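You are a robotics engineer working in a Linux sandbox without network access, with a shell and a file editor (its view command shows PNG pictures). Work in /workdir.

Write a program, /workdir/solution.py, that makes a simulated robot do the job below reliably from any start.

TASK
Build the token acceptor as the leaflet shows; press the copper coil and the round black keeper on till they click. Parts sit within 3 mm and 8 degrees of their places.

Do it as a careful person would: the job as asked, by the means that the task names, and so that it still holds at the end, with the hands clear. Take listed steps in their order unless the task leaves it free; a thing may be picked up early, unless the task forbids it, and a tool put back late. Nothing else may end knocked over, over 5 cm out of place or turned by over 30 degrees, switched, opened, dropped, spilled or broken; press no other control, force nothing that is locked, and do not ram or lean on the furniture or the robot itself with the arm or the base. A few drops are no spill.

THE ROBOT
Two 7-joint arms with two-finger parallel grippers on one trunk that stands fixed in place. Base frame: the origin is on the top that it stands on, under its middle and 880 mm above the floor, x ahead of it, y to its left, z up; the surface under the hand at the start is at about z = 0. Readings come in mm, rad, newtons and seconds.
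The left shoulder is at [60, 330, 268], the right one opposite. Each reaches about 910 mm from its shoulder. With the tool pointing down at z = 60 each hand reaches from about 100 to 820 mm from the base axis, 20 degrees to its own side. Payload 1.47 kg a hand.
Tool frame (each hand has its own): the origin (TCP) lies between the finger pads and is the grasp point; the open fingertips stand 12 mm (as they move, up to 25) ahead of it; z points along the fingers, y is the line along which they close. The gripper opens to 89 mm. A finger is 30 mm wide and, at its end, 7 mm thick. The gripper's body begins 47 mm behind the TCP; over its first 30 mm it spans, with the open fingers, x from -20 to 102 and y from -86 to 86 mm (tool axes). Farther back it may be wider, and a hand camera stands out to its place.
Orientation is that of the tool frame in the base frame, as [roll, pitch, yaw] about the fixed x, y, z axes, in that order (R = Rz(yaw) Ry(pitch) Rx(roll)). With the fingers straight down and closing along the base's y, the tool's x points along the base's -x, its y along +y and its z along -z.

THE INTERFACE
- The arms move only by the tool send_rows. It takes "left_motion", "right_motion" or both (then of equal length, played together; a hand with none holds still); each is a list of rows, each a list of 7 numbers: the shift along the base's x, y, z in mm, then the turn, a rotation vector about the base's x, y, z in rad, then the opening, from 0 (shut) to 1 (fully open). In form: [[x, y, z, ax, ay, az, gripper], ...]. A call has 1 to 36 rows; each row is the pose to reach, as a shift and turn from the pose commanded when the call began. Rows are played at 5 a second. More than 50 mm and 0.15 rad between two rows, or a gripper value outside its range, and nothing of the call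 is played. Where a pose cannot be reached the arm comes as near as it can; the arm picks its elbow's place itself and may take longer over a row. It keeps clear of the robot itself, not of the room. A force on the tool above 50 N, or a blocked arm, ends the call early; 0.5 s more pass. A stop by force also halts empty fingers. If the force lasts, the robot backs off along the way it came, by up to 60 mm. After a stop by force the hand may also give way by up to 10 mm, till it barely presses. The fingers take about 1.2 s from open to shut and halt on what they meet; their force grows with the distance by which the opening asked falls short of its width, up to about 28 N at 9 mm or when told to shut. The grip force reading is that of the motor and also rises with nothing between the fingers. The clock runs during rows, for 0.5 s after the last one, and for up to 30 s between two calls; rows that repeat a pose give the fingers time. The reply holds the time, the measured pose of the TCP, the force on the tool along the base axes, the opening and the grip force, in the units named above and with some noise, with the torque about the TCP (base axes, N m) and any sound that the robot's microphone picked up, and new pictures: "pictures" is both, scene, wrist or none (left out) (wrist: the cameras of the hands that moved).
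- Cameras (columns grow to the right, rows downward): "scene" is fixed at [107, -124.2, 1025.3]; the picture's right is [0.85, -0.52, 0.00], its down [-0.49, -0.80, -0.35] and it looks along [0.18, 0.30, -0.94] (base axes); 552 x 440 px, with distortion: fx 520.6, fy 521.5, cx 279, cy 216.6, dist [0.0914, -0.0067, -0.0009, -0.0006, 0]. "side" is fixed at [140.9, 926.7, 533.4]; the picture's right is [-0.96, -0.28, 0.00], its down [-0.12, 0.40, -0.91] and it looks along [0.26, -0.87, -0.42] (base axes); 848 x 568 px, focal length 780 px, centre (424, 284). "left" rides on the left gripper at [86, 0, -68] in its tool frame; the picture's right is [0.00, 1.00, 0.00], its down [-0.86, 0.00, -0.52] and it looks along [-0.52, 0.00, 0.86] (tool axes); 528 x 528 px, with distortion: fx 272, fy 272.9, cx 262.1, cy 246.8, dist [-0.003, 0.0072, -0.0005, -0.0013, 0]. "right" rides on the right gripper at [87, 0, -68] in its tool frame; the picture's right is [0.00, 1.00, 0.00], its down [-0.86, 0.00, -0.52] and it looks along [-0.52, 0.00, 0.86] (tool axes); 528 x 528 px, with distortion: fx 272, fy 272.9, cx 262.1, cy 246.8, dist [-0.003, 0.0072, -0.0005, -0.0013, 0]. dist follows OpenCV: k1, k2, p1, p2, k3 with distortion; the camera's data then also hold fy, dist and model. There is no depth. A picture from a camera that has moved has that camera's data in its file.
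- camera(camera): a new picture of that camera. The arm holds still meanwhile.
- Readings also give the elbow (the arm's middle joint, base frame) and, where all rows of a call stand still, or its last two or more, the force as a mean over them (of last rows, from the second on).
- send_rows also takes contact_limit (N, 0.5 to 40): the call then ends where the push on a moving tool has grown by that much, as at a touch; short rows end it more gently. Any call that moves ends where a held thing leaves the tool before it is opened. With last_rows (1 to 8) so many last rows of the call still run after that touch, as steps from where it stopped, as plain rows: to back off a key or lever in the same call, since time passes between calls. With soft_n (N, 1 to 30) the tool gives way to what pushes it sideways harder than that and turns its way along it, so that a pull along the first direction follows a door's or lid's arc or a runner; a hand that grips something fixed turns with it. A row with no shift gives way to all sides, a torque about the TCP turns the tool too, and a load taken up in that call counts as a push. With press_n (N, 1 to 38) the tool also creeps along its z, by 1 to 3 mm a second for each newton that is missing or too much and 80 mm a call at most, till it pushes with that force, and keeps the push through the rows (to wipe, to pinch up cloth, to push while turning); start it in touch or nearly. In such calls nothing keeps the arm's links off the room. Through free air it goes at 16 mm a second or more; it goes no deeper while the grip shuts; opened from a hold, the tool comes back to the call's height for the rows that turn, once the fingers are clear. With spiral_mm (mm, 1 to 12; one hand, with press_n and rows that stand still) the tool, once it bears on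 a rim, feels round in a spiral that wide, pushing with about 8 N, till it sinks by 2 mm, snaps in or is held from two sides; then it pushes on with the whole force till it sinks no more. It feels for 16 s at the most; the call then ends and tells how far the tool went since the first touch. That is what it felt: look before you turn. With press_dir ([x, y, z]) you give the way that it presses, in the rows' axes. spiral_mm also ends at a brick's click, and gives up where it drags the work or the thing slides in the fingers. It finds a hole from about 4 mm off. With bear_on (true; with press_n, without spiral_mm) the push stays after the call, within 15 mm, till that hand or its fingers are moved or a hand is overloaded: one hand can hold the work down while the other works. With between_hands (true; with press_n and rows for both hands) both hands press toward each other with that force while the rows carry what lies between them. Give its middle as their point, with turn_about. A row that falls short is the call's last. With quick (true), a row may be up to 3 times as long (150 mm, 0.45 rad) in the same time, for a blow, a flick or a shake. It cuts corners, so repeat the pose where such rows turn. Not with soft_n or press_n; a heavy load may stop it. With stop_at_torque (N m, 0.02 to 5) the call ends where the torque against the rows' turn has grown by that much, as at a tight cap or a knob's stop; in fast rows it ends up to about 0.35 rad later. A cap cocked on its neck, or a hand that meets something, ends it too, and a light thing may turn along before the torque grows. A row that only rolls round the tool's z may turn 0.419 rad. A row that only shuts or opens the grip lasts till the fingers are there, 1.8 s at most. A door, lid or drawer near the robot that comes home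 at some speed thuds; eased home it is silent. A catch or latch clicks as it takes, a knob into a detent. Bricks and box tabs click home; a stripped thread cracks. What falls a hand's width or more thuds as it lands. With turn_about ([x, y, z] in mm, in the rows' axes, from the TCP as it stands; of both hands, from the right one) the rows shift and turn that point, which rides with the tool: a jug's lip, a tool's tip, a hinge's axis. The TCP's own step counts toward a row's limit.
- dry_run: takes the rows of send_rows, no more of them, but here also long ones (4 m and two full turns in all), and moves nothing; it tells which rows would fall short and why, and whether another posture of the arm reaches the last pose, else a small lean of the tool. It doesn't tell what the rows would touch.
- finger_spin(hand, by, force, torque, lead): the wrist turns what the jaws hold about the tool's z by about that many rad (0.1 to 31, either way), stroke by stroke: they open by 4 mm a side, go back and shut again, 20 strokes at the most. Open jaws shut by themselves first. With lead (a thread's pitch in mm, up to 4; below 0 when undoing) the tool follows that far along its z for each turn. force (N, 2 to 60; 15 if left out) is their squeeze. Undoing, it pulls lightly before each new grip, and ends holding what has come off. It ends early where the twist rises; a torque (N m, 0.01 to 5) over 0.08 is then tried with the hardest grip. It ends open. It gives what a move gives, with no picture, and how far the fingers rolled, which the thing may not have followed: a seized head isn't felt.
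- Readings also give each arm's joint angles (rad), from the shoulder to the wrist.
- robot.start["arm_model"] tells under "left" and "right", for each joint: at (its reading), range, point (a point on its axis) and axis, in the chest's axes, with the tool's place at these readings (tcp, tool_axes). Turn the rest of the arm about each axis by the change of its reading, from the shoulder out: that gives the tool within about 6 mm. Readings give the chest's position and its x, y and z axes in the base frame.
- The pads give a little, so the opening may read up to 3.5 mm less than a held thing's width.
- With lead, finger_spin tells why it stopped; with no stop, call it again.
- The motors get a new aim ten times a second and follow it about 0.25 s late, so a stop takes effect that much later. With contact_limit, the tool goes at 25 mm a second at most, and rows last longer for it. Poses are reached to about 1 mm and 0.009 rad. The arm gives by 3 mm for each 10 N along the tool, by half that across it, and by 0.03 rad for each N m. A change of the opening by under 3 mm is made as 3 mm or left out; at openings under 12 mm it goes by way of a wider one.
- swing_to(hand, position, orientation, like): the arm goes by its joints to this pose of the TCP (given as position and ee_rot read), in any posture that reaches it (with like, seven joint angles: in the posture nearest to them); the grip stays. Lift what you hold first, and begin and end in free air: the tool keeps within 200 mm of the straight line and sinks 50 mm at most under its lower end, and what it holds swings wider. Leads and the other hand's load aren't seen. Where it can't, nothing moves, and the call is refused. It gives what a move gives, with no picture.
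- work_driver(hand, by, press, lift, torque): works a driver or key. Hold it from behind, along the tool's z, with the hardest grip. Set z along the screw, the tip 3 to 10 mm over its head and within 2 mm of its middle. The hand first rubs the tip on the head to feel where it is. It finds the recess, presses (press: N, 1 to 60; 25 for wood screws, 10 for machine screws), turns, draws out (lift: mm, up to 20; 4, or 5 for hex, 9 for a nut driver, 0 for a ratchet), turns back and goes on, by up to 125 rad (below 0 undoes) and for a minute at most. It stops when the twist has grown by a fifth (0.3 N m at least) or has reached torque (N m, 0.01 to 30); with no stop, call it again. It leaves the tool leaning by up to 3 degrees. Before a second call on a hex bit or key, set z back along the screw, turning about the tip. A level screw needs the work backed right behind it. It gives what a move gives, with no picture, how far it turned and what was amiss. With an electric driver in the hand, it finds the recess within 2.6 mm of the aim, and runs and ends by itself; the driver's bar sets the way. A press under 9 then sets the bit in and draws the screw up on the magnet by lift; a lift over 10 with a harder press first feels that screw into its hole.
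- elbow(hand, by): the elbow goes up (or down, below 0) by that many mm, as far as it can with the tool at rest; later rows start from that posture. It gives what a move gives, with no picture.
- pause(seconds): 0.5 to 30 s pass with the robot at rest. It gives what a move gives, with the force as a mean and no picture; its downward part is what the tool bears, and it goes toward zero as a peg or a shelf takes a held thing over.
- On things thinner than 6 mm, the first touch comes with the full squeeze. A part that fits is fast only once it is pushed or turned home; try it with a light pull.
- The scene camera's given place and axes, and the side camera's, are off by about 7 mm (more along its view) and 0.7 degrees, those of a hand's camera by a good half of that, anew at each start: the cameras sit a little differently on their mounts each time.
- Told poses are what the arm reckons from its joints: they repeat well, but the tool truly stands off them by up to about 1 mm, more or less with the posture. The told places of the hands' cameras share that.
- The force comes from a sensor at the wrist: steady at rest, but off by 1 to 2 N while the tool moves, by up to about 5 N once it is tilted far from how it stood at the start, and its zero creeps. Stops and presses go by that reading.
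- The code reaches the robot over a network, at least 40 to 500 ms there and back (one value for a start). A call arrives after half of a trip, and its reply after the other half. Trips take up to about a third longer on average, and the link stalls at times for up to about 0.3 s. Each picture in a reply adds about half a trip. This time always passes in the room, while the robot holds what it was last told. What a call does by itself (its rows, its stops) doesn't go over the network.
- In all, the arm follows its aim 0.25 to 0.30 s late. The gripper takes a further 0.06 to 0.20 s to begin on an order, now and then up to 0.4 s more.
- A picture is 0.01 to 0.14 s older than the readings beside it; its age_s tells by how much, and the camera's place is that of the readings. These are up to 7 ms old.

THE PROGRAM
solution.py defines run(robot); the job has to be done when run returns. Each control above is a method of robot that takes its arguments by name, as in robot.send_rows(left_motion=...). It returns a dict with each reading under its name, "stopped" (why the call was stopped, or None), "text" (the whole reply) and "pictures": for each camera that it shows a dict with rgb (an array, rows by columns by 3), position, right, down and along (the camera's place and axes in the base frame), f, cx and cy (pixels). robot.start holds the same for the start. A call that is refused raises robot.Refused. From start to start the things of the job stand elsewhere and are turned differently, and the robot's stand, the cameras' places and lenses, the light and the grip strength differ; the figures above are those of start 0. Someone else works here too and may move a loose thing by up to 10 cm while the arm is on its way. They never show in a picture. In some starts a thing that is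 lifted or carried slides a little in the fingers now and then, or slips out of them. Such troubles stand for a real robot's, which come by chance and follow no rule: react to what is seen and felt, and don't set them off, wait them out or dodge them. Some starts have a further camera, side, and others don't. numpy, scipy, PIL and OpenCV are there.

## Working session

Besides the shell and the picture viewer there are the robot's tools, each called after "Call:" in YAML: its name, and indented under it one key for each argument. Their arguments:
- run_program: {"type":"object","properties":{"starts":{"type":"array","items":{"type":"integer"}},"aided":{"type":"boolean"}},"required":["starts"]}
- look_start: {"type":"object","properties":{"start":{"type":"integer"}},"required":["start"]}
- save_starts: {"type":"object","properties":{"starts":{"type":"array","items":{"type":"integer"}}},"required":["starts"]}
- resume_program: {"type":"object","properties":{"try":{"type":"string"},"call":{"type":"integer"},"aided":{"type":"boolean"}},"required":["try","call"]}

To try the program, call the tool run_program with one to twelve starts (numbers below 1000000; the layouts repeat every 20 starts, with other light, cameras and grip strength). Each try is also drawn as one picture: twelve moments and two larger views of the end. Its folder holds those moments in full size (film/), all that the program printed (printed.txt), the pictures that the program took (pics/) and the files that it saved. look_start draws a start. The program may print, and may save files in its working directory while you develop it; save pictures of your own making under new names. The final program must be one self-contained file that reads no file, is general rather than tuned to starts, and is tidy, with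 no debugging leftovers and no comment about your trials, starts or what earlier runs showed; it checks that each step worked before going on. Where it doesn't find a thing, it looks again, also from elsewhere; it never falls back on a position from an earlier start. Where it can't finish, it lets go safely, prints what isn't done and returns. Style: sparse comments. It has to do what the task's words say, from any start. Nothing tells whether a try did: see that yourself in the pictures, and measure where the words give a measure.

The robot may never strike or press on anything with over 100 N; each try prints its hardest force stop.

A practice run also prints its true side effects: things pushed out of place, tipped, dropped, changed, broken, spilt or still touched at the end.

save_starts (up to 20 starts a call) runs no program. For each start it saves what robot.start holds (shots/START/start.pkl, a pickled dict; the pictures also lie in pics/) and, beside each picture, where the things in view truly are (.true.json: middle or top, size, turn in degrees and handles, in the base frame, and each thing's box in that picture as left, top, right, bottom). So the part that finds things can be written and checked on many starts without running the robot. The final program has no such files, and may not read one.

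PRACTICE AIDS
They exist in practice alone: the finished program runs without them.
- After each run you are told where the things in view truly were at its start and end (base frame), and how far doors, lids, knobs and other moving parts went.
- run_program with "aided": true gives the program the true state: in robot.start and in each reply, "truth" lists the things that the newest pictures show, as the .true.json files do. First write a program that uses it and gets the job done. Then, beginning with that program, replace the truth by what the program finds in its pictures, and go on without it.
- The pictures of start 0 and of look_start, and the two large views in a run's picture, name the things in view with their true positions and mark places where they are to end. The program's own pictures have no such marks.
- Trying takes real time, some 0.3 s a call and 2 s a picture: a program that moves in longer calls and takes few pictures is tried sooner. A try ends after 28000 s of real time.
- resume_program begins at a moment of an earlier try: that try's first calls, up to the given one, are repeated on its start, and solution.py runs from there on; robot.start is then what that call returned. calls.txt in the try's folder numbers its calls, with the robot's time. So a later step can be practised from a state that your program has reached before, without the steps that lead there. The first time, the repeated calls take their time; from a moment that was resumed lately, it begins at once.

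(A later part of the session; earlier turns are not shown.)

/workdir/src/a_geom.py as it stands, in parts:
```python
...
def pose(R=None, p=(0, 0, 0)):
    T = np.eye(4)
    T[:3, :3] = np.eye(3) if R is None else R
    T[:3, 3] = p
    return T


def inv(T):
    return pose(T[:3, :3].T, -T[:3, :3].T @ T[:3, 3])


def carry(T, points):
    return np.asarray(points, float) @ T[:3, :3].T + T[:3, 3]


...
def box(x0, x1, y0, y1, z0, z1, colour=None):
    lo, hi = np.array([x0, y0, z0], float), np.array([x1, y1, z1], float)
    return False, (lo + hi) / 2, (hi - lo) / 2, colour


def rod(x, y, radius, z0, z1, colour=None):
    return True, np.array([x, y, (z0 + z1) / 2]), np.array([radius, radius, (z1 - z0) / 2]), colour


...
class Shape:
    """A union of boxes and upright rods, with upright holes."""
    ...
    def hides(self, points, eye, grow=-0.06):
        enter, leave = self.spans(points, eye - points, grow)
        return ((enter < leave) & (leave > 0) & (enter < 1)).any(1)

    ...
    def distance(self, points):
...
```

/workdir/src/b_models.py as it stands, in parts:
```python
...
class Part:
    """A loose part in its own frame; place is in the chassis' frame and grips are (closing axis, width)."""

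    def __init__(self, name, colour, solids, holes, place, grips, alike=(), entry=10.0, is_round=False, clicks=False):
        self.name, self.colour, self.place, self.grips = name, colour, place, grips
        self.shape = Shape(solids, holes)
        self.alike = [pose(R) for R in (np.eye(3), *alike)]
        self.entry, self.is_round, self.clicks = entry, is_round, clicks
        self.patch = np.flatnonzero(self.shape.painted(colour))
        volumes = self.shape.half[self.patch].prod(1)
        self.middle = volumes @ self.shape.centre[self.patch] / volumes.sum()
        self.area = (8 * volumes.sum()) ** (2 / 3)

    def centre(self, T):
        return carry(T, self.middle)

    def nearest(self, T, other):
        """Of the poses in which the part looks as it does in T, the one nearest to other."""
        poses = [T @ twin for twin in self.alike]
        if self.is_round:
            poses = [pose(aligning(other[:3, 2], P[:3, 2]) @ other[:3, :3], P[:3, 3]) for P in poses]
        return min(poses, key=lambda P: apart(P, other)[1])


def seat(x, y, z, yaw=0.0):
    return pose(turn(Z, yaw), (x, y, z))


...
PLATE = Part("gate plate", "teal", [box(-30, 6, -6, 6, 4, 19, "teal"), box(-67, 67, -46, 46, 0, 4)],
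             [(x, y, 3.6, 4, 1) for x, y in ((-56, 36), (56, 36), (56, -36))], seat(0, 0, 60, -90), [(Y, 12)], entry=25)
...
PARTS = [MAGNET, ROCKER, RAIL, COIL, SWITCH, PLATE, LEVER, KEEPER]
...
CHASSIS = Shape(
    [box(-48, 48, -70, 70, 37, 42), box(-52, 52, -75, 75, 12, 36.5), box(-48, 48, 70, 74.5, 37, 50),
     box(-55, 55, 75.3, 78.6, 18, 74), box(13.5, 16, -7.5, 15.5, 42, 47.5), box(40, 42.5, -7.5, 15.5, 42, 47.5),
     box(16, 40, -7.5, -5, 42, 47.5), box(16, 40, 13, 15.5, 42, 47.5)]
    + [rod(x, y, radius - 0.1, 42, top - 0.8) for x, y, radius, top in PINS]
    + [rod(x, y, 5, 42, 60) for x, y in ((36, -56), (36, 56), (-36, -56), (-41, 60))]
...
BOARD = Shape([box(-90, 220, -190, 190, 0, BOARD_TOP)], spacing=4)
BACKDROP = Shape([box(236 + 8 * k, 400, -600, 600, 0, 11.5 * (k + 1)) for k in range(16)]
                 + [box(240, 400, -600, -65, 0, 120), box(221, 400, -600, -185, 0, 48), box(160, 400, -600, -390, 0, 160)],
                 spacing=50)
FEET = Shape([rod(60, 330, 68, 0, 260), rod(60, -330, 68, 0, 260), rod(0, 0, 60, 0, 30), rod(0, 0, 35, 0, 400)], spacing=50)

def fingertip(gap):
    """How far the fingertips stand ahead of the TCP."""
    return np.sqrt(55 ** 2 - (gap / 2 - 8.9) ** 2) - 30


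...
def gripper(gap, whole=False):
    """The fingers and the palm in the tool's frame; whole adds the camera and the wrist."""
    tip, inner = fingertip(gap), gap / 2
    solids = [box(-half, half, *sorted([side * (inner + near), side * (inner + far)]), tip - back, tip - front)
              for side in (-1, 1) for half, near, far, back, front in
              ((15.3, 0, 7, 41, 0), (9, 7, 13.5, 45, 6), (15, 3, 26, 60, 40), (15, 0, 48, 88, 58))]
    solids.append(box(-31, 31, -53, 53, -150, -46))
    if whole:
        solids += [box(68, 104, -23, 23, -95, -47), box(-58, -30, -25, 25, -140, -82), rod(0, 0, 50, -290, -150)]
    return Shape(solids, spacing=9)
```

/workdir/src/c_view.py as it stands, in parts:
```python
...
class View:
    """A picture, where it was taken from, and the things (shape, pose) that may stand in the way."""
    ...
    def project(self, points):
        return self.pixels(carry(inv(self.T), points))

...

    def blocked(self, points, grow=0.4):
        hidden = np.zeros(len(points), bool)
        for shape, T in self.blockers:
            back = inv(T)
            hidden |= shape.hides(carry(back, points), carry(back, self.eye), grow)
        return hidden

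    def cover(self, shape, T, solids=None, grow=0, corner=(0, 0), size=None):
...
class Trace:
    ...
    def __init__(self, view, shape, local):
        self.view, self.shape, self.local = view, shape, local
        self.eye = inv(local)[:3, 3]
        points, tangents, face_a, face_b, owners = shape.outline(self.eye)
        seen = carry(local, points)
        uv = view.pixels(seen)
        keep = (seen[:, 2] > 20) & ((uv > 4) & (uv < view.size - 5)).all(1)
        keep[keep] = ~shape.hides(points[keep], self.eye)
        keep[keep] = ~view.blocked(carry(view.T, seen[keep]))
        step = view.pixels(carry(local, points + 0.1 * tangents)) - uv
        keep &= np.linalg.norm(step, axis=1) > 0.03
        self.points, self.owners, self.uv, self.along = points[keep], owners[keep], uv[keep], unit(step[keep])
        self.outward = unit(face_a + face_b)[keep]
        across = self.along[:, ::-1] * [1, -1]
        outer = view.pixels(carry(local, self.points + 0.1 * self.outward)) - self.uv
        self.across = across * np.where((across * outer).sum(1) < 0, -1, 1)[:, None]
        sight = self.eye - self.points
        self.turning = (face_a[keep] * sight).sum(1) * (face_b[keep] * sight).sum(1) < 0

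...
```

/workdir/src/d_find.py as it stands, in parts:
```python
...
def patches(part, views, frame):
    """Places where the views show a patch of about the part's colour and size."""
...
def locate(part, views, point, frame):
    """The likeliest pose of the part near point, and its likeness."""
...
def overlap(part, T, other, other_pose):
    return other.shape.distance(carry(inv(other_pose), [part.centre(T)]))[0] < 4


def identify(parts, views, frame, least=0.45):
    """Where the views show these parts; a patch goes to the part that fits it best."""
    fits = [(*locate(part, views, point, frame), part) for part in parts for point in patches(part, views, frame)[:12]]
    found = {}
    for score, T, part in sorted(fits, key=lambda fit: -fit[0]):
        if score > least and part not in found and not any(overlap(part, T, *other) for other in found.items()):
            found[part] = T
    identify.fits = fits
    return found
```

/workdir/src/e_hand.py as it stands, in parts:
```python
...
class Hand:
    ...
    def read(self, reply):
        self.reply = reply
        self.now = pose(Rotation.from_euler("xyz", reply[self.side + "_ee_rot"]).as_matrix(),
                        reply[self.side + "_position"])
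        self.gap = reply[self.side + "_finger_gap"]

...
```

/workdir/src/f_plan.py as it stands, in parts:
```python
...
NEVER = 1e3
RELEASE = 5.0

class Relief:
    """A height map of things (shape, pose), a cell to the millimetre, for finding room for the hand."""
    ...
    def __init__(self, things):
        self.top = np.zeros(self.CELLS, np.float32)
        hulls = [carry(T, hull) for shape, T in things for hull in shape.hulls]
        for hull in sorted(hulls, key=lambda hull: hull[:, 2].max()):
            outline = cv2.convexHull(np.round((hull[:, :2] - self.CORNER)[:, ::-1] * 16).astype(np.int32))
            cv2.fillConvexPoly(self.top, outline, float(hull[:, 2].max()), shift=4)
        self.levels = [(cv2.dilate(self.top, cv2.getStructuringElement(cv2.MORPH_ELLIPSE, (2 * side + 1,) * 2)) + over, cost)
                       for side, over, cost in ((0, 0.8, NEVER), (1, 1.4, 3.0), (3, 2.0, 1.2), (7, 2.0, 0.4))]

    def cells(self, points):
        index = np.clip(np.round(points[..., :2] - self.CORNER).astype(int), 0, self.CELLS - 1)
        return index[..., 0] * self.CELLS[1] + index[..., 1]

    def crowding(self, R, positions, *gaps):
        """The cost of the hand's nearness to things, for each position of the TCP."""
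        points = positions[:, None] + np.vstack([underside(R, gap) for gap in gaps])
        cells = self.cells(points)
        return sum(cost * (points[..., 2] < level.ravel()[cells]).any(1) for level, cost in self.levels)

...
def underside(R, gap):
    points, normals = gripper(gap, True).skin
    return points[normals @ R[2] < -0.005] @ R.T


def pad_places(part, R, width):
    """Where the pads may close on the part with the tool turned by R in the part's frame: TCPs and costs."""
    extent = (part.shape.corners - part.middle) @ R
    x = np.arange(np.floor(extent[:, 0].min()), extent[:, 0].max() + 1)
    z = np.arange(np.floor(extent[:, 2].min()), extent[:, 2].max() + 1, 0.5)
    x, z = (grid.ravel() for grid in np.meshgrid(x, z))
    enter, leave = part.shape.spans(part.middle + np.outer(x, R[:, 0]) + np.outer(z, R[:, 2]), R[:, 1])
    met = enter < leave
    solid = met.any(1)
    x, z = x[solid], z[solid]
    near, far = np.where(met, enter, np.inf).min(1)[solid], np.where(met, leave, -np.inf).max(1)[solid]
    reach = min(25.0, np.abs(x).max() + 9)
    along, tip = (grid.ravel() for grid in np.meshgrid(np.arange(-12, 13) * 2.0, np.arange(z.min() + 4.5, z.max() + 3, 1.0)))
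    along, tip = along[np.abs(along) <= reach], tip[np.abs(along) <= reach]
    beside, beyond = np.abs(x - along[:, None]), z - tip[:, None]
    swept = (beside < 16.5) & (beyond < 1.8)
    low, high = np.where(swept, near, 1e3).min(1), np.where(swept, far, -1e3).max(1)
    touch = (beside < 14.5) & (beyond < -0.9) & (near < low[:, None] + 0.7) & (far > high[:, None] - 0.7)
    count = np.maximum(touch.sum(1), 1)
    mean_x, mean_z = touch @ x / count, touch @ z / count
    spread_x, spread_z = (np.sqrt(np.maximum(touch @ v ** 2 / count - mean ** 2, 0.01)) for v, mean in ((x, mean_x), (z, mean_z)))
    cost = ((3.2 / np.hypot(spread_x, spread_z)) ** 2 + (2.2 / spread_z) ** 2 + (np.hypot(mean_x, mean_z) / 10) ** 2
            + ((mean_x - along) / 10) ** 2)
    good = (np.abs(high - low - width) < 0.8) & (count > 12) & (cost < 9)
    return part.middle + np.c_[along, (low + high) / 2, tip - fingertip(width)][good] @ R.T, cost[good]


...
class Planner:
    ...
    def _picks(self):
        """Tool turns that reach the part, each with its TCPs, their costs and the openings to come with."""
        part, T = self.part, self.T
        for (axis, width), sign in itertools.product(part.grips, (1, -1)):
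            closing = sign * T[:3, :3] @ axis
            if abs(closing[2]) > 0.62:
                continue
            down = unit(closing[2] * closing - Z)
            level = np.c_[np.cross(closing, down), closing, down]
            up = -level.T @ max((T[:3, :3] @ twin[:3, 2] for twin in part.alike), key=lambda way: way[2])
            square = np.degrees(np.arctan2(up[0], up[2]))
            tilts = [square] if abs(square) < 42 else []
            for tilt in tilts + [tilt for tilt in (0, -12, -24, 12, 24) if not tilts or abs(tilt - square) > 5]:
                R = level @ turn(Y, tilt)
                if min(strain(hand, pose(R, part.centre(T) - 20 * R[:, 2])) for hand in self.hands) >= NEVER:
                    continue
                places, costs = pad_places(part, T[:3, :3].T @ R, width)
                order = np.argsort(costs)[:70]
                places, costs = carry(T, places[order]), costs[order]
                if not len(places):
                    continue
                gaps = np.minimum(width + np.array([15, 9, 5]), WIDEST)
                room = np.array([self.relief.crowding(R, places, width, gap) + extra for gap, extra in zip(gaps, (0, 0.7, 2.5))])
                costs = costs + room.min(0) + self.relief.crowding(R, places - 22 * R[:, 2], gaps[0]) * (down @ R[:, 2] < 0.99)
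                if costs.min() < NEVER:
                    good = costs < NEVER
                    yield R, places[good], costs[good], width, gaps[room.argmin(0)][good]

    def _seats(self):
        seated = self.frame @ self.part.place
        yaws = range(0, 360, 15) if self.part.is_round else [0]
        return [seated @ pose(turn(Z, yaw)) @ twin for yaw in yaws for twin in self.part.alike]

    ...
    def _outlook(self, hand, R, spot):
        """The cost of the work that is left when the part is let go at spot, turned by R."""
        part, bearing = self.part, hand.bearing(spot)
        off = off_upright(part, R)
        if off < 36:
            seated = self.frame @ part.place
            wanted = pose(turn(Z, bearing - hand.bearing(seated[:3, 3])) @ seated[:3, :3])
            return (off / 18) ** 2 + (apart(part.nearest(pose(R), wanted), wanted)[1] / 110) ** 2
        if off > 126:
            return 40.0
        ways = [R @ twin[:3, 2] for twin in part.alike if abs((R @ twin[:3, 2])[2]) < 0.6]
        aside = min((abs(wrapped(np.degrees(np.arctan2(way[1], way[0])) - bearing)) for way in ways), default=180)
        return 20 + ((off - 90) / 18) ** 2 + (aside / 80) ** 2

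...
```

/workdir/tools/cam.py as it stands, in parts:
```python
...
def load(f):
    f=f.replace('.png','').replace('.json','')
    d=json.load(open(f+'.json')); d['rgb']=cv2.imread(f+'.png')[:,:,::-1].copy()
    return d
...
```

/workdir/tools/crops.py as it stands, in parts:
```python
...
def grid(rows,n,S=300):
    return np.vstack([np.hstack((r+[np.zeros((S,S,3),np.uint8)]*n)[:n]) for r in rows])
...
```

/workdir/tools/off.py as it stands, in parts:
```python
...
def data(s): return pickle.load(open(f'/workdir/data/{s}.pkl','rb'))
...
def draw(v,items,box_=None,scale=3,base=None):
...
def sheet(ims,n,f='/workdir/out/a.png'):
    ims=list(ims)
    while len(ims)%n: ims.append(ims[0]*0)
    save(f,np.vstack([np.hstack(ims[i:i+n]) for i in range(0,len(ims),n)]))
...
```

View /workdir/out/a.png

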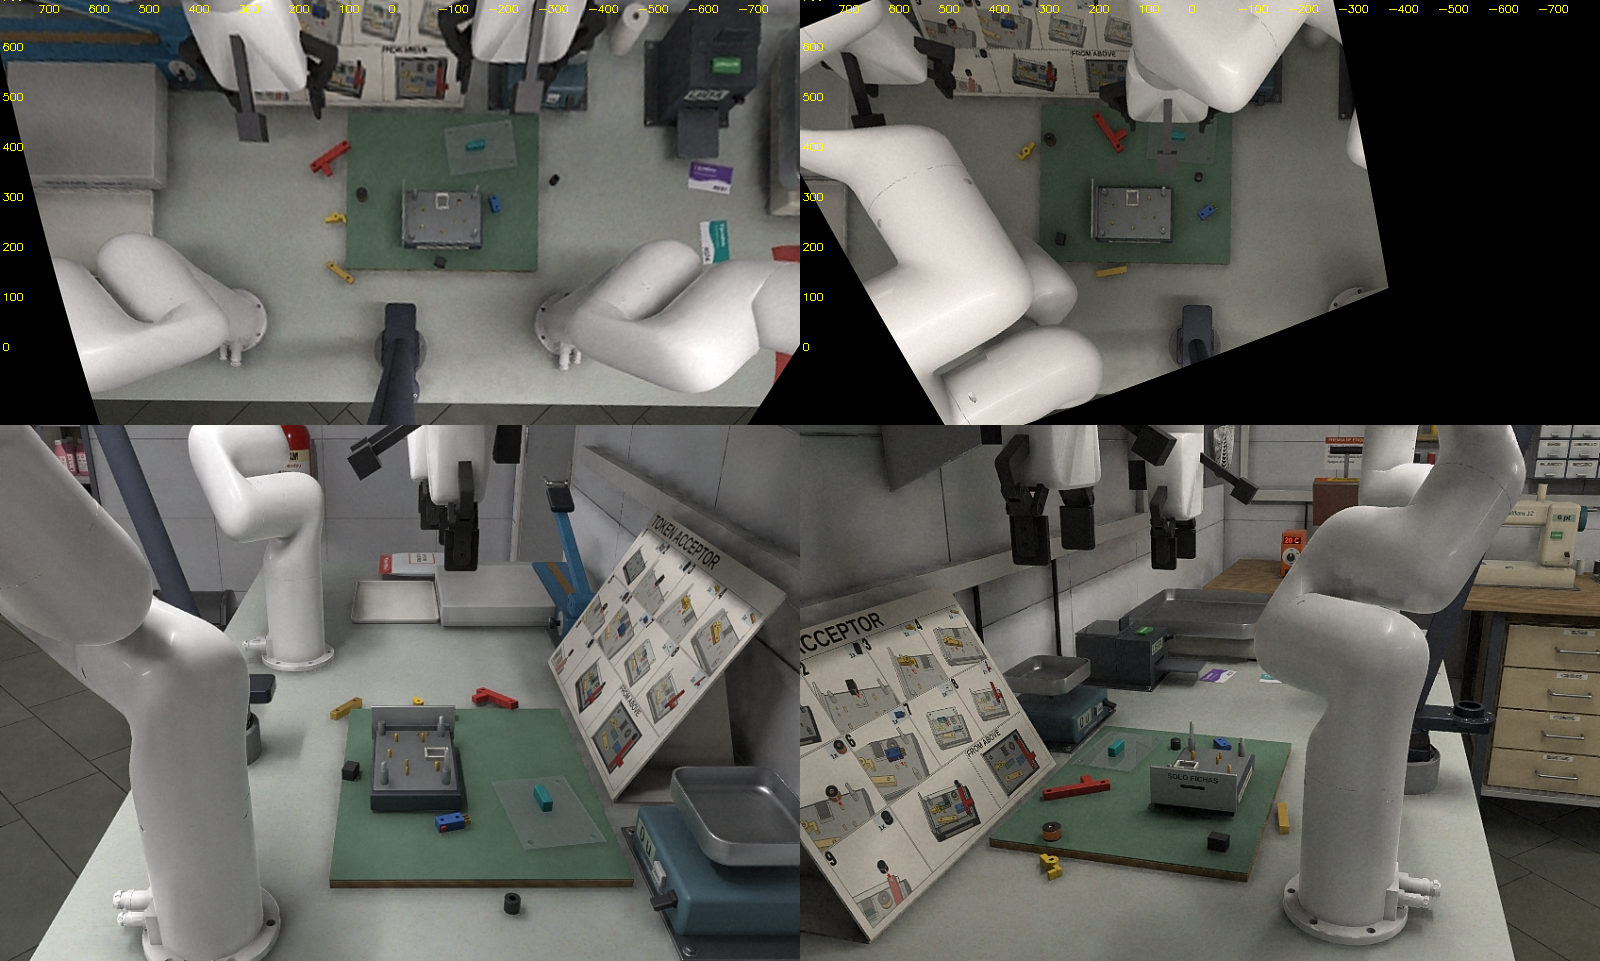

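```bash
cd /workdir && python3 - <<'EOF'
s=open('/workdir/src/b_models.py').read()
s=s.replace('''                 + [box(240, 400, -600, -65, 0, 120), box(221, 400, -600, -185, 0, 48), box(160, 400, -600, -390, 0, 160)],
                 spacing=50)
FEET = Shape([rod(60, 330, 68, 0, 260), rod(60, -330, 68, 0, 260), rod(0, 0, 60, 0, 30), rod(0, 0, 35, 0, 400)], spacing=50)''','''                 + [box(240, 400, -600, -65, 0, 120), box(221, 400, -600, -185, 0, 48), box(120, 400, -650, -395, 0, 160),
                    box(-200, 400, 510, 650, 0, 90), box(-200, 400, -700, -600, 0, 160)], spacing=50)
FEET = Shape([rod(60, 330, 68, 0, 260), rod(60, -330, 68, 0, 260), rod(0, 0, 60, 0, 400), box(0, 95, -35, 35, 0, 135)],
             spacing=50)''')
s=s.replace("grips are (closing axis, width)","grips are (closing axis, width), best first")
open('/workdir/src/b_models.py','w').write(s)
s=open('/workdir/src/f_plan.py').read()
s=s.replace('''                order = np.argsort(costs)[:70]
                places, costs = carry(T, places[order]), costs[order]
''','''                places, costs = carry(T, places), costs + 5 * (width > 30)
''')
s=s.replace("np.arange(-12, 13) * 2.0, np.arange(z.min() + 4.5, z.max() + 3, 1.0)","np.arange(-12, 13) * 2.0, np.arange(z.max() + 2.5, z.min() + 4.4, -1.0)")
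s=s.replace("(off / 18) ** 2 + (apart","(off / 15) ** 2 + (apart").replace("((off - 90) / 18) ** 2","((off - 90) / 15) ** 2")
open('/workdir/src/f_plan.py','w').write(s)
s=open('/workdir/src/c_view.py').read()
s=s.replace('''    def blocked(self, points, grow=0.4):
        hidden = np.zeros(len(points), bool)
        for shape, T in self.blockers:
            back = inv(T)
            hidden |= shape.hides(carry(back, points), carry(back, self.eye), grow)
        return hidden
''','''    def blocked(self, points, own=None):
        hidden = np.zeros(len(points), bool)
        for shape, T in self.blockers:
            if shape is not own:
                hidden |= shape.hides(carry(inv(T), points), carry(inv(T), self.eye), 0.4)
        return hidden
''').replace("view.blocked(carry(view.T, seen[keep]))","view.blocked(carry(view.T, seen[keep]), shape)")
open('/workdir/src/c_view.py','w').write(s)
s=open('/workdir/src/d_find.py').read()
i=s.index('def identify')
s=s[:i]+'''def identify(parts, views, frame, least=0.45):
    """Where the views show these parts; a patch goes to the part that fits it best."""
    fits, plain = [], {}
    for part in sorted(parts, key=lambda part: part.colour == "black"):
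        for point in patches(part, views, frame)[:12]:
            if not any(other.shape.distance(carry(inv(T), [point]))[0] < 3 for other, T in plain.items() if other is not PLATE):
                score, T = locate(part, views, point, frame)
                fits.append((score, T, part))
                if score > 0.74:
                    plain[part] = T
                    break
    found = {}
    for score, T, part in sorted(fits, key=lambda fit: -fit[0]):
        if score > least and part not in found and not any(overlap(part, T, *other) for other in found.items()):
            found[part] = T
    identify.fits = fits  # DEV
    return found
'''
open('/workdir/src/d_find.py','w').write(s)
EOF
export OMP_NUM_THREADS=1 OPENBLAS_NUM_THREADS=1; (python3 tools/u5.py $(seq 0 9) > out/l0.txt 2>&1 & python3 tools/u5.py $(seq 10 19) > out/l1.txt 2>&1; wait); cat out/l0.txt out/l1.txt | awk '$3!="F" || $4>7 || /!/ || $1==11'
```

```text
Still running in the background as job /tmp/bash_jobs.1000/e345842a18a8 (pid 3085).
```

```bash
cd /workdir && kill -- -$(cat /tmp/bash_jobs.1000/e345842a18a8/pid); cat out/l0.txt out/l1.txt | awk '$3!="F" || $4>7 || /!/ || $1==11' | head -60
```

```text
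0 rocker  F 12.7 l w15 g24 tip [ 7.1 -1.   3.2] pick tw40 lean12 fold293 rel tw129 lean12  2.1s
0 rail    F 11.9 l w12 g27 tip [-20.4   0.   -0.8] pick tw46 lean6 fold275 rel tw-43 lean13  6.5s
0 switch  F 12.4 r w38 g53 tip [ 4.   6.  -4.5] pick tw56 lean0 fold310 rel tw118 lean0  1.1s
0 lever   F 7.3 l w14 g29 tip [ 7.3 -0.   1. ] pick tw26 lean12 fold256 rel tw-121 lean11  2.3s
1 slug magnet NO PLAN [149.22   9.41   8.16]
1 rocker  ASIDE 3.3 l w15 g30 tip [-4.2  0.6 -0.6] pick tw-39 lean14 fold262 rel tw-29 lean18 (array([367., 173.,  31.]), 'off0', 'drop0.6') 4.6s
1 rocker  F 9.0 l w15 g30 tip [ 3.2 -0.4  2.4] pick tw-30 lean11 fold222 rel tw-37 lean11  2.0s
1 switch  F 10.6 r w38 g53 tip [ 4.   0.  -4.5] pick tw70 lean0 fold219 rel tw-49 lean0  1.1s
2 rocker  ASIDE 23.1 l w14 g29 tip [12.7  1.7  0. ] pick tw-7 lean1 fold243 rel tw62 lean1 (array([326., 168.,  28.]), 'off91', 'drop-0.0') 4.6s
2 rocker  ASIDE 15.4 l w40 g55 tip [-2.   3.8  7.1] pick tw-29 lean0 fold247 rel tw-67 lean59 (array([338., 187.,  28.]), 'off30', 'drop1.3') 2.4s
2 rocker  F 11.3 l w15 g30 tip [ 5.1 -0.7  2.8] pick tw17 lean11 fold291 rel tw142 lean11  2.0s
2 rail    F 11.2 l! w12 g27 tip [-6.1 -0.   0.4] pick tw128 lean14 fold437 rel tw-35 lean13  6.1s
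2 switch  F 13.9 r w16 g31 tip [-3.3  0.   3.8] pick tw-58 lean12 fold140 rel tw40 lean11  1.2s
3 rocker  F 7.9 r w15 g30 tip [ 5.1 -0.7  2.8] pick tw15 lean12 fold369 rel tw27 lean12  2.1s
4 rocker  F 9.1 l w15 g30 tip [ 5.1 -0.7  2.8] pick tw108 lean12 fold322 rel tw-37 lean11  2.0s
4 rail    ASIDE 9.7 l w12 g27 tip [-15.4   0.    0.6] pick tw32 lean15 fold335 rel tw-28 lean22 (array([410., 170.,  31.]), 'off0', 'drop1.4') 6.4s
5 magnet  F 9.0 r w22 g31 tip [-0.  16.  -0.5] pick tw-95 lean0 fold112 rel tw42 lean0  3.0s
5 rocker  F 8.2 l w15 g30 tip [ 7.1 -1.   3.2] pick tw17 lean12 fold354 rel tw-37 lean12  2.1s
5 rail    ASIDE 8.2 l! w12 g27 tip [-5.4  0.   2.6] pick tw72 lean12 fold542 rel tw-29 lean30 (array([385., 215.,  31.]), 'off0', 'drop1.3') 7.3s
5 switch  ASIDE 5.1 r w16 g31 tip [-7.1  0.   3.7] pick tw35 lean24 fold298 rel tw-119 lean24 (array([ 377., -367.,   33.]), 'off0', 'drop0.0') 1.5s
6 magnet  ASIDE 7.9 r w16 g31 tip [ 6.1  3.9 -0. ] pick tw-70 lean24 fold177 rel tw69 lean43 (array([ 311., -138.,   43.]), 'off21', 'drop2.6') 3.5s
6 rocker  F 8.8 l w15 g30 tip [ 5.1 -0.7  2.8] pick tw36 lean12 fold130 rel tw-45 lean11  2.1s
7 rocker  F 9.1 l w15 g24 tip [ 5.1 -0.7  2.8] pick tw50 lean12 fold182 rel tw-45 lean11  2.0s
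7 switch  ASIDE 21.5 r w12 g27 tip [-5.3 -7.6  0. ] pick tw38 lean0 fold295 rel tw60 lean0 (array([ 393., -241.,   28.]), 'off89', 'drop0.0') 6.3s
7 switch  ASIDE 20.8 r w12 g27 tip [-0. -8.  0.] pick tw59 lean0 fold272 rel tw60 lean0 (array([ 395., -235.,   28.]), 'off90', 'drop0.0') 3.3s
7 switch  ASIDE 20.8 r w12 g27 tip [-0. -8.  0.] pick tw60 lean0 fold272 rel tw60 lean0 (array([ 395., -235.,   28.]), 'off90', 'drop0.0') 3.3s
7 switch  ASIDE 20.8 r w12 g27 tip [-0. -8.  0.] pick tw60 lean0 fold272 rel tw60 lean0 (array([ 395., -235.,   28.]), 'off90', 'drop0.0') 3.5s
8 magnet  ASIDE 9.0 r w16 g31 tip [ 8.7  4.9 -0. ] pick tw-43 lean24 fold154 rel tw69 lean43 (array([ 379., -241.,   43.]), 'off21', 'drop2.5') 4.2s
8 rocker  F 8.3 l w15 g30 tip [ 5.1 -0.7  2.8] pick tw80 lean12 fold259 rel tw-37 lean11  2.9s
9 rocker  ASIDE 5.5 l w15 g24 tip [-16.2  -2.3  -5.4] pick tw-30 lean0 fold300 rel tw87 lean0 (array([359., 168.,  39.]), 'off0', 'drop0.6') 3.9s
9 rocker  F 9.7 l w15 g30 tip [6.8 1.  3.7] pick tw-89 lean11 fold267 rel tw-29 lean11  2.9s
10 rocker  F 11.6 l w15 g30 tip [ 9.  -1.3  3.6] pick tw113 lean12 fold317 rel tw-50 lean12  2.1s
10 rail    F 11.1 r! w12 g27 tip [ 6.2  0.  -0.3] pick tw-135 lean7 fold577 rel tw9 lean11  6.3s
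11 magnet  F 4.6 r w16 g31 tip [-5.6  0.   2.7] pick tw27 lean12 fold150 rel tw-48 lean11  2.9s
11 rocker  F 11.5 l w15 g30 tip [ 7.1 -1.   3.2] pick tw23 lean12 fold392 rel tw142 lean12  1.9s
11 rail    F 8.1 r w12 g27 tip [-8.1  0.   0.2] pick tw20 lean12 fold106 rel tw19 lean12  2.9s
11 coil    F 1.6 l w22 g37 tip [-0. -0. -5.] pick tw-28 lean0 fold277 rel tw-26 lean0  24.2s
11 switch  F 9.8 r w38 g53 tip [ 4.   2.  -2.5] pick tw87 lean0 fold368 rel tw-49 lean0  1.1s
11 plate   F 0.7 r w12 g27 tip [-12.    0.    6.5] pick tw59 lean0 fold289 rel tw36 lean0  0.9s
11 lever   F 2.4 l w14 g29 tip [ 5.3  0.  -3. ] pick tw3 lean0 fold250 rel tw66 lean0  2.3s
11 keeper  F 1.2 r w16 g31 tip [-0.   0.  -4.5] pick tw-5 lean0 fold295 rel tw34 lean0  22.4s
12 rocker  F 8.1 l w15 g30 tip [ 5.1 -0.7  2.8] pick tw-69 lean12 fold357 rel tw-37 lean12  2.0s
12 switch  F 14.2 r w38 g53 tip [ 4.   8.3 -0.8] pick tw-115 lean12 fold201 rel tw-48 lean11  1.4s
13 magnet  ASIDE 6.2 r w16 g31 tip [ 1.9 -3.   0. ] pick tw-39 lean24 fold196 rel tw68 lean51 (array([ 356., -382.,   30.]), 'off14', 'drop0.4') 3.8s
13 rocker  ASIDE 9.0 l w40 g55 tip [-2.  -8.7 -5.4] pick tw-61 lean0 fold279 rel tw30 lean0 (array([356., 177.,  26.]), 'off0', 'drop0.6') 2.2s
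13 rocker  F 8.1 l w15 g30 tip [ 5.1 -0.7  2.8] pick tw-68 lean11 fold249 rel tw-36 lean11  2.0s
13 switch  ASIDE 14.2 r w38 g53 tip [4.  3.6 9.5] pick tw-109 lean12 fold187 rel tw67 lean59 (array([ 364., -349.,   28.]), 'off18', 'drop-0.0') 2.9s
14 rocker  F 10.6 l w15 g30 tip [ 3.2 -0.4  2.4] pick tw-41 lean12 fold172 rel tw-37 lean11  2.0s
14 switch  F 9.8 r w38 g53 tip [ 4.   2.  -3.5] pick tw74 lean0 fold205 rel tw-49 lean0  1.1s
14 keeper  ASIDE 26.8 r w16 g31 tip [-3.9 -3.9  2.7] pick tw-48 lean12 fold256 rel tw67 lean59 (array([ 357., -336.,   28.]), 'off109', 'drop0.8') 12.2s
14 keeper  ASIDE 7.4 r w16 g31 tip [ 2.7 -0.   5.6] pick tw63 lean11 fold259 rel tw67 lean59 (array([ 357., -336.,   28.]), 'off18', 'drop0.8') 9.2s
15 rocker  F 10.1 l w15 g30 tip [ 5.1 -0.7  2.8] pick tw-45 lean12 fold285 rel tw121 lean12  2.1s
15 rail    ASIDE 20.2 l w62 g77 tip [ -0.   -3.5 -10. ] pick tw-104 lean0 fold106 rel tw-91 lean59 (array([394., 384.,  26.]), 'off31', 'drop0.3') 2.9s
16 rocker  ASIDE 20.1 l w40 g55 tip [-2.   2.   9.1] pick tw117 lean9 fold261 rel tw-67 lean59 (array([366., 189.,  29.]), 'off29', 'drop-0.0') 4.7s
16 rocker  F 11.3 l w15 g30 tip [ 5.1 -0.7  2.8] pick tw17 lean11 fold317 rel tw142 lean11  2.1s
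16 rail    F 7.3 l w12 g17 tip [ 6.  -0.  -0.5] pick tw72 lean0 fold259 rel tw-34 lean0  3.3s
17 rocker  F 8.0 l w15 g30 tip [ 5.1 -0.7  2.8] pick tw56 lean12 fold207 rel tw-41 lean11  2.1s
17 switch  F 15.5 l! w16 g25 tip [13.8 -0.   3. ] pick tw7 lean22 fold611 rel tw-25 lean18  2.6s
18 rocker  ASIDE 18.6 l w40 g55 tip [-2.  2.  7.] pick tw96 lean9 fold206 rel tw-67 lean59 (array([353., 189.,  28.]), 'off29', 'drop0.4') 5.6s
18 rocker  F 11.5 l w15 g30 tip [ 7.1 -1.   3.2] pick tw17 lean11 fold303 rel tw142 lean12  2.7s
```

```bash
cd /workdir && python3 - <<'EOF'
import sys,glob; sys.path.insert(0,'tools')
from off import *
from cam import load
ims=[]
for s,side in ((15,'left'),(14,'right')):
    st=pickle.load(open(f'shots/{s}/start.pkl','rb')); v=View(st['pictures']['side'])
    T=pose(Rotation.from_euler('xyz',st[side+'_ee_rot']).as_matrix(),st[side+'_position']); u=v.project(T[:3,3])
    ims.append(draw(v,[],(u[0]-70,u[1]-90,u[0]+70,u[1]+40),5,base=np.clip(v.rgb*2.5,0,255)))
D=data(6); v=View(D['log'][0]['pic']); ims.append(draw(v,[(gripper(88.7),D['log'][0]['tool'])],(0,268,280,528),2.5,base=np.clip(v.rgb*3,0,255)))
sheet(ims,3)
EOF
```

```text
(no output)
```

View /workdir/out/a.png

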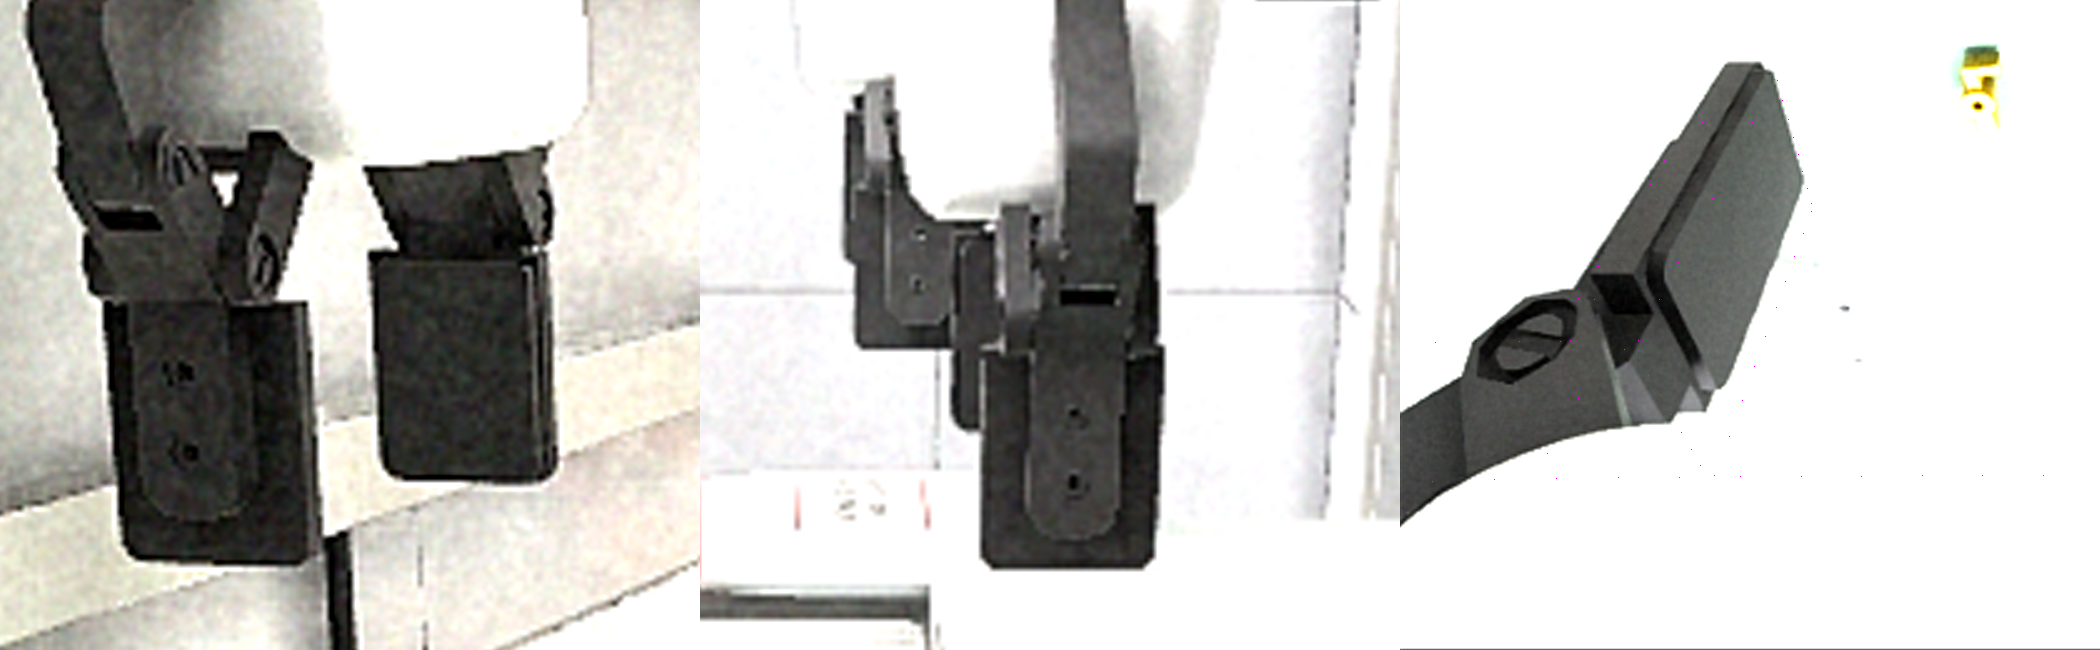

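```bash
cd /workdir && python3 - <<'EOF'
s=open('/workdir/src/b_models.py').read()
s=s.replace("((15.3, 0, 7, 41, 0), (9, 7, 13.5, 45, 6), (15, 3, 26, 60, 40), (15, 0, 48, 88, 58))]","((15, 0, 7, 41, 0), (5, 7, 12, 12, 5), (8.5, 7, 13.5, 45, 10), (15, 3, 26, 60, 38), (15, 0, 48, 88, 58))]")
open('/workdir/src/b_models.py','w').write(s)
s=open('/workdir/src/f_plan.py').read()
s=s.replace("RELEASE = 5.0","RELEASE = 4.0")
s=s.replace('''(7, 2.0, 0.4))]
''','''(7, 2.0, 0.4))]
        self.ceiling = cv2.dilate(self.levels[-1][0], np.ones((61, 61), np.uint8)).ravel()
''')
s=s.replace('''        points = positions[:, None] + np.vstack([underside(R, gap) for gap in gaps])
        cells''','''        points = np.vstack([underside(R, gap) for gap in gaps])
        centre = np.r_[(positions.min(0) + positions.max(0))[:2] / 2, positions[:, 2].min()]
        points = positions[:, None] + points[points[:, 2] + centre[2] < self.ceiling[self.cells(points + centre)]]
        cells''')
s=s.replace('''    along, tip = (grid.ravel() for grid in np.meshgrid(np.arange(-12, 13) * 2.0, np.arange(z.max() + 2.5, z.min() + 4.4, -1.0)))
''','''    steps = np.arange(-12, 13) * (4.0 if part.is_round else 2.0), np.arange(z.max() + 2.5, z.min() + 4.4, -1.0)
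    along, tip = (grid.ravel() for grid in np.meshgrid(*steps))
''')
s=s.replace("yaws = range(0, 360, 15) if self.part.is_round","yaws = range(0, 360, 30) if self.part.is_round")
open('/workdir/src/f_plan.py','w').write(s)
EOF
cat > tools/u6.py <<'EOF'
from off import *
from f_plan import *
F=seat(255,0,0)
for i in (1,4,2,0):
    part=PARTS[i]
    rel=Relief([(BOARD,F),(CHASSIS,F)]+[(p.shape,F@p.place) for p in PARTS[:i]])
    for axis,w in part.grips[:3 if i==1 else 1]:
        R=np.c_[np.cross(axis,-Z),axis,-Z]; P,c=pad_places(part,R,w); T=F@part.place
        cr=rel.crowding(T[:3,:3]@R,carry(T,P),w+RELEASE)
        print(part.name,axis,len(P))
        for n in np.argsort(c+cr)[:4]: print('   ',P[n]-fingertip(w)*Z,c[n].round(2),cr[n].round(2))
EOF
python3 tools/u6.py
```

```text
weighing rocker [0. 1. 0.] 81
    [-4.27  0.   -9.38] 1.04 1004.6
    [-4.27  0.   -8.38] 1.04 1004.6
    [-4.27  0.   -7.38] 1.1 1004.6
    [-4.27  0.   -6.38] 1.24 1004.6
weighing rocker [0.14 0.99 0.  ] 93
    [-2.15  0.3  -9.38] 0.9 1004.6
    [-2.15  0.3  -8.38] 0.9 1004.6
    [-2.15  0.3  -7.38] 0.96 1004.6
    [-4.13  0.58 -8.38] 1.04 1004.6
weighing rocker [-0.14  0.99  0.  ] 69
    [-6.3  -0.89 -9.38] 1.26 1004.6
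    [-6.3  -0.89 -8.38] 1.26 1004.6
    [-6.3  -0.89 -7.38] 1.32 1004.6
    [-6.3  -0.89 -6.38] 1.46 1004.6
credit switch [0. 1. 0.] 86
    [10.   0.  -4.5] 1.43 1.6
    [10.   0.  -3.5] 1.61 1.6
    [12.   0.  -4.5] 1.7 1.6
    [10.   0.  -2.5] 1.87 1.6
token rail [0. 1. 0.] 273
    [ 0.   0.  -3.5] 0.96 0.4
    [ 2.   0.  -3.5] 1.0 0.4
    [-2.   0.  -3.5] 1.0 0.4
    [ 4.   0.  -3.5] 1.12 0.4
slug magnet [0. 1. 0.] 313
    [ 0.   0.  -0.5] 1.44 0.0
    [ 2.   0.  -0.5] 1.48 0.0
    [-2.   0.  -0.5] 1.48 0.0
    [ 4.   0.  -0.5] 1.6 0.0
```

```bash
cd /workdir && cat > tools/u6.py <<'EOF'
from off import *
from f_plan import *
F=seat(255,0,0); part=ROCKER
rel=Relief([(BOARD,F),(CHASSIS,F)]); axis,w=part.grips[1]
R=np.c_[np.cross(axis,-Z),axis,-Z]; P,c=pad_places(part,R,w); T=F@part.place
print(sorted(set((P[:,2]-fingertip(w)).round(1))))
for n in range(len(P)):
    if abs(P[n,0]+2.15)<0.1:
        pts=carry(T,P[n])+underside(T[:3,:3]@R,w+RELEASE); bad=pts[:,2]<rel.levels[0][0].ravel()[rel.cells(pts)]
        print((P[n,2]-fingertip(w)).round(1),c[n].round(1),(pts[bad]-[255,0,0])[:3].round(1).tolist())
EOF
python3 tools/u6.py
```

```text
[np.float64(-9.4), np.float64(-8.4), np.float64(-7.4), np.float64(-6.4), np.float64(-5.4), np.float64(-4.4), np.float64(-3.4), np.float64(-2.4), np.float64(-1.4), np.float64(-0.4), np.float64(0.6), np.float64(1.6)]
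-9.4 0.9 [[-6.1, 29.6, 39.6], [-5.9, 31.4, 39.6], [-5.6, 33.3, 39.6]]
-8.4 0.9 [[-6.1, 29.6, 40.6], [-5.9, 31.4, 40.6], [-5.6, 33.3, 40.6]]
-7.4 1.0 [[-6.1, 29.6, 41.6], [-5.9, 31.4, 41.6], [-5.6, 33.3, 41.6]]
-6.4 1.1 [[-6.1, 29.6, 42.6], [-5.9, 31.4, 42.6], [-5.6, 33.3, 42.6]]
-5.4 1.3 [[4.5, 54.6, 43.6], [4.7, 56.5, 43.6], [30.7, 54.7, 43.6]]
-4.4 1.5 [[4.5, 54.6, 44.6], [4.7, 56.5, 44.6], [30.7, 54.7, 44.6]]
-3.4 1.8 [[4.5, 54.6, 45.6], [4.7, 56.5, 45.6], [30.7, 54.7, 45.6]]
-2.4 2.1 [[4.5, 54.6, 46.6], [4.7, 56.5, 46.6], [30.7, 54.7, 46.6]]
-1.4 2.6 [[30.7, 54.7, 47.6]]
-0.4 3.2 [[30.7, 54.7, 48.6]]
0.6 4.1 [[30.7, 54.7, 49.6]]
1.6 5.5 [[30.7, 54.7, 50.6]]
```

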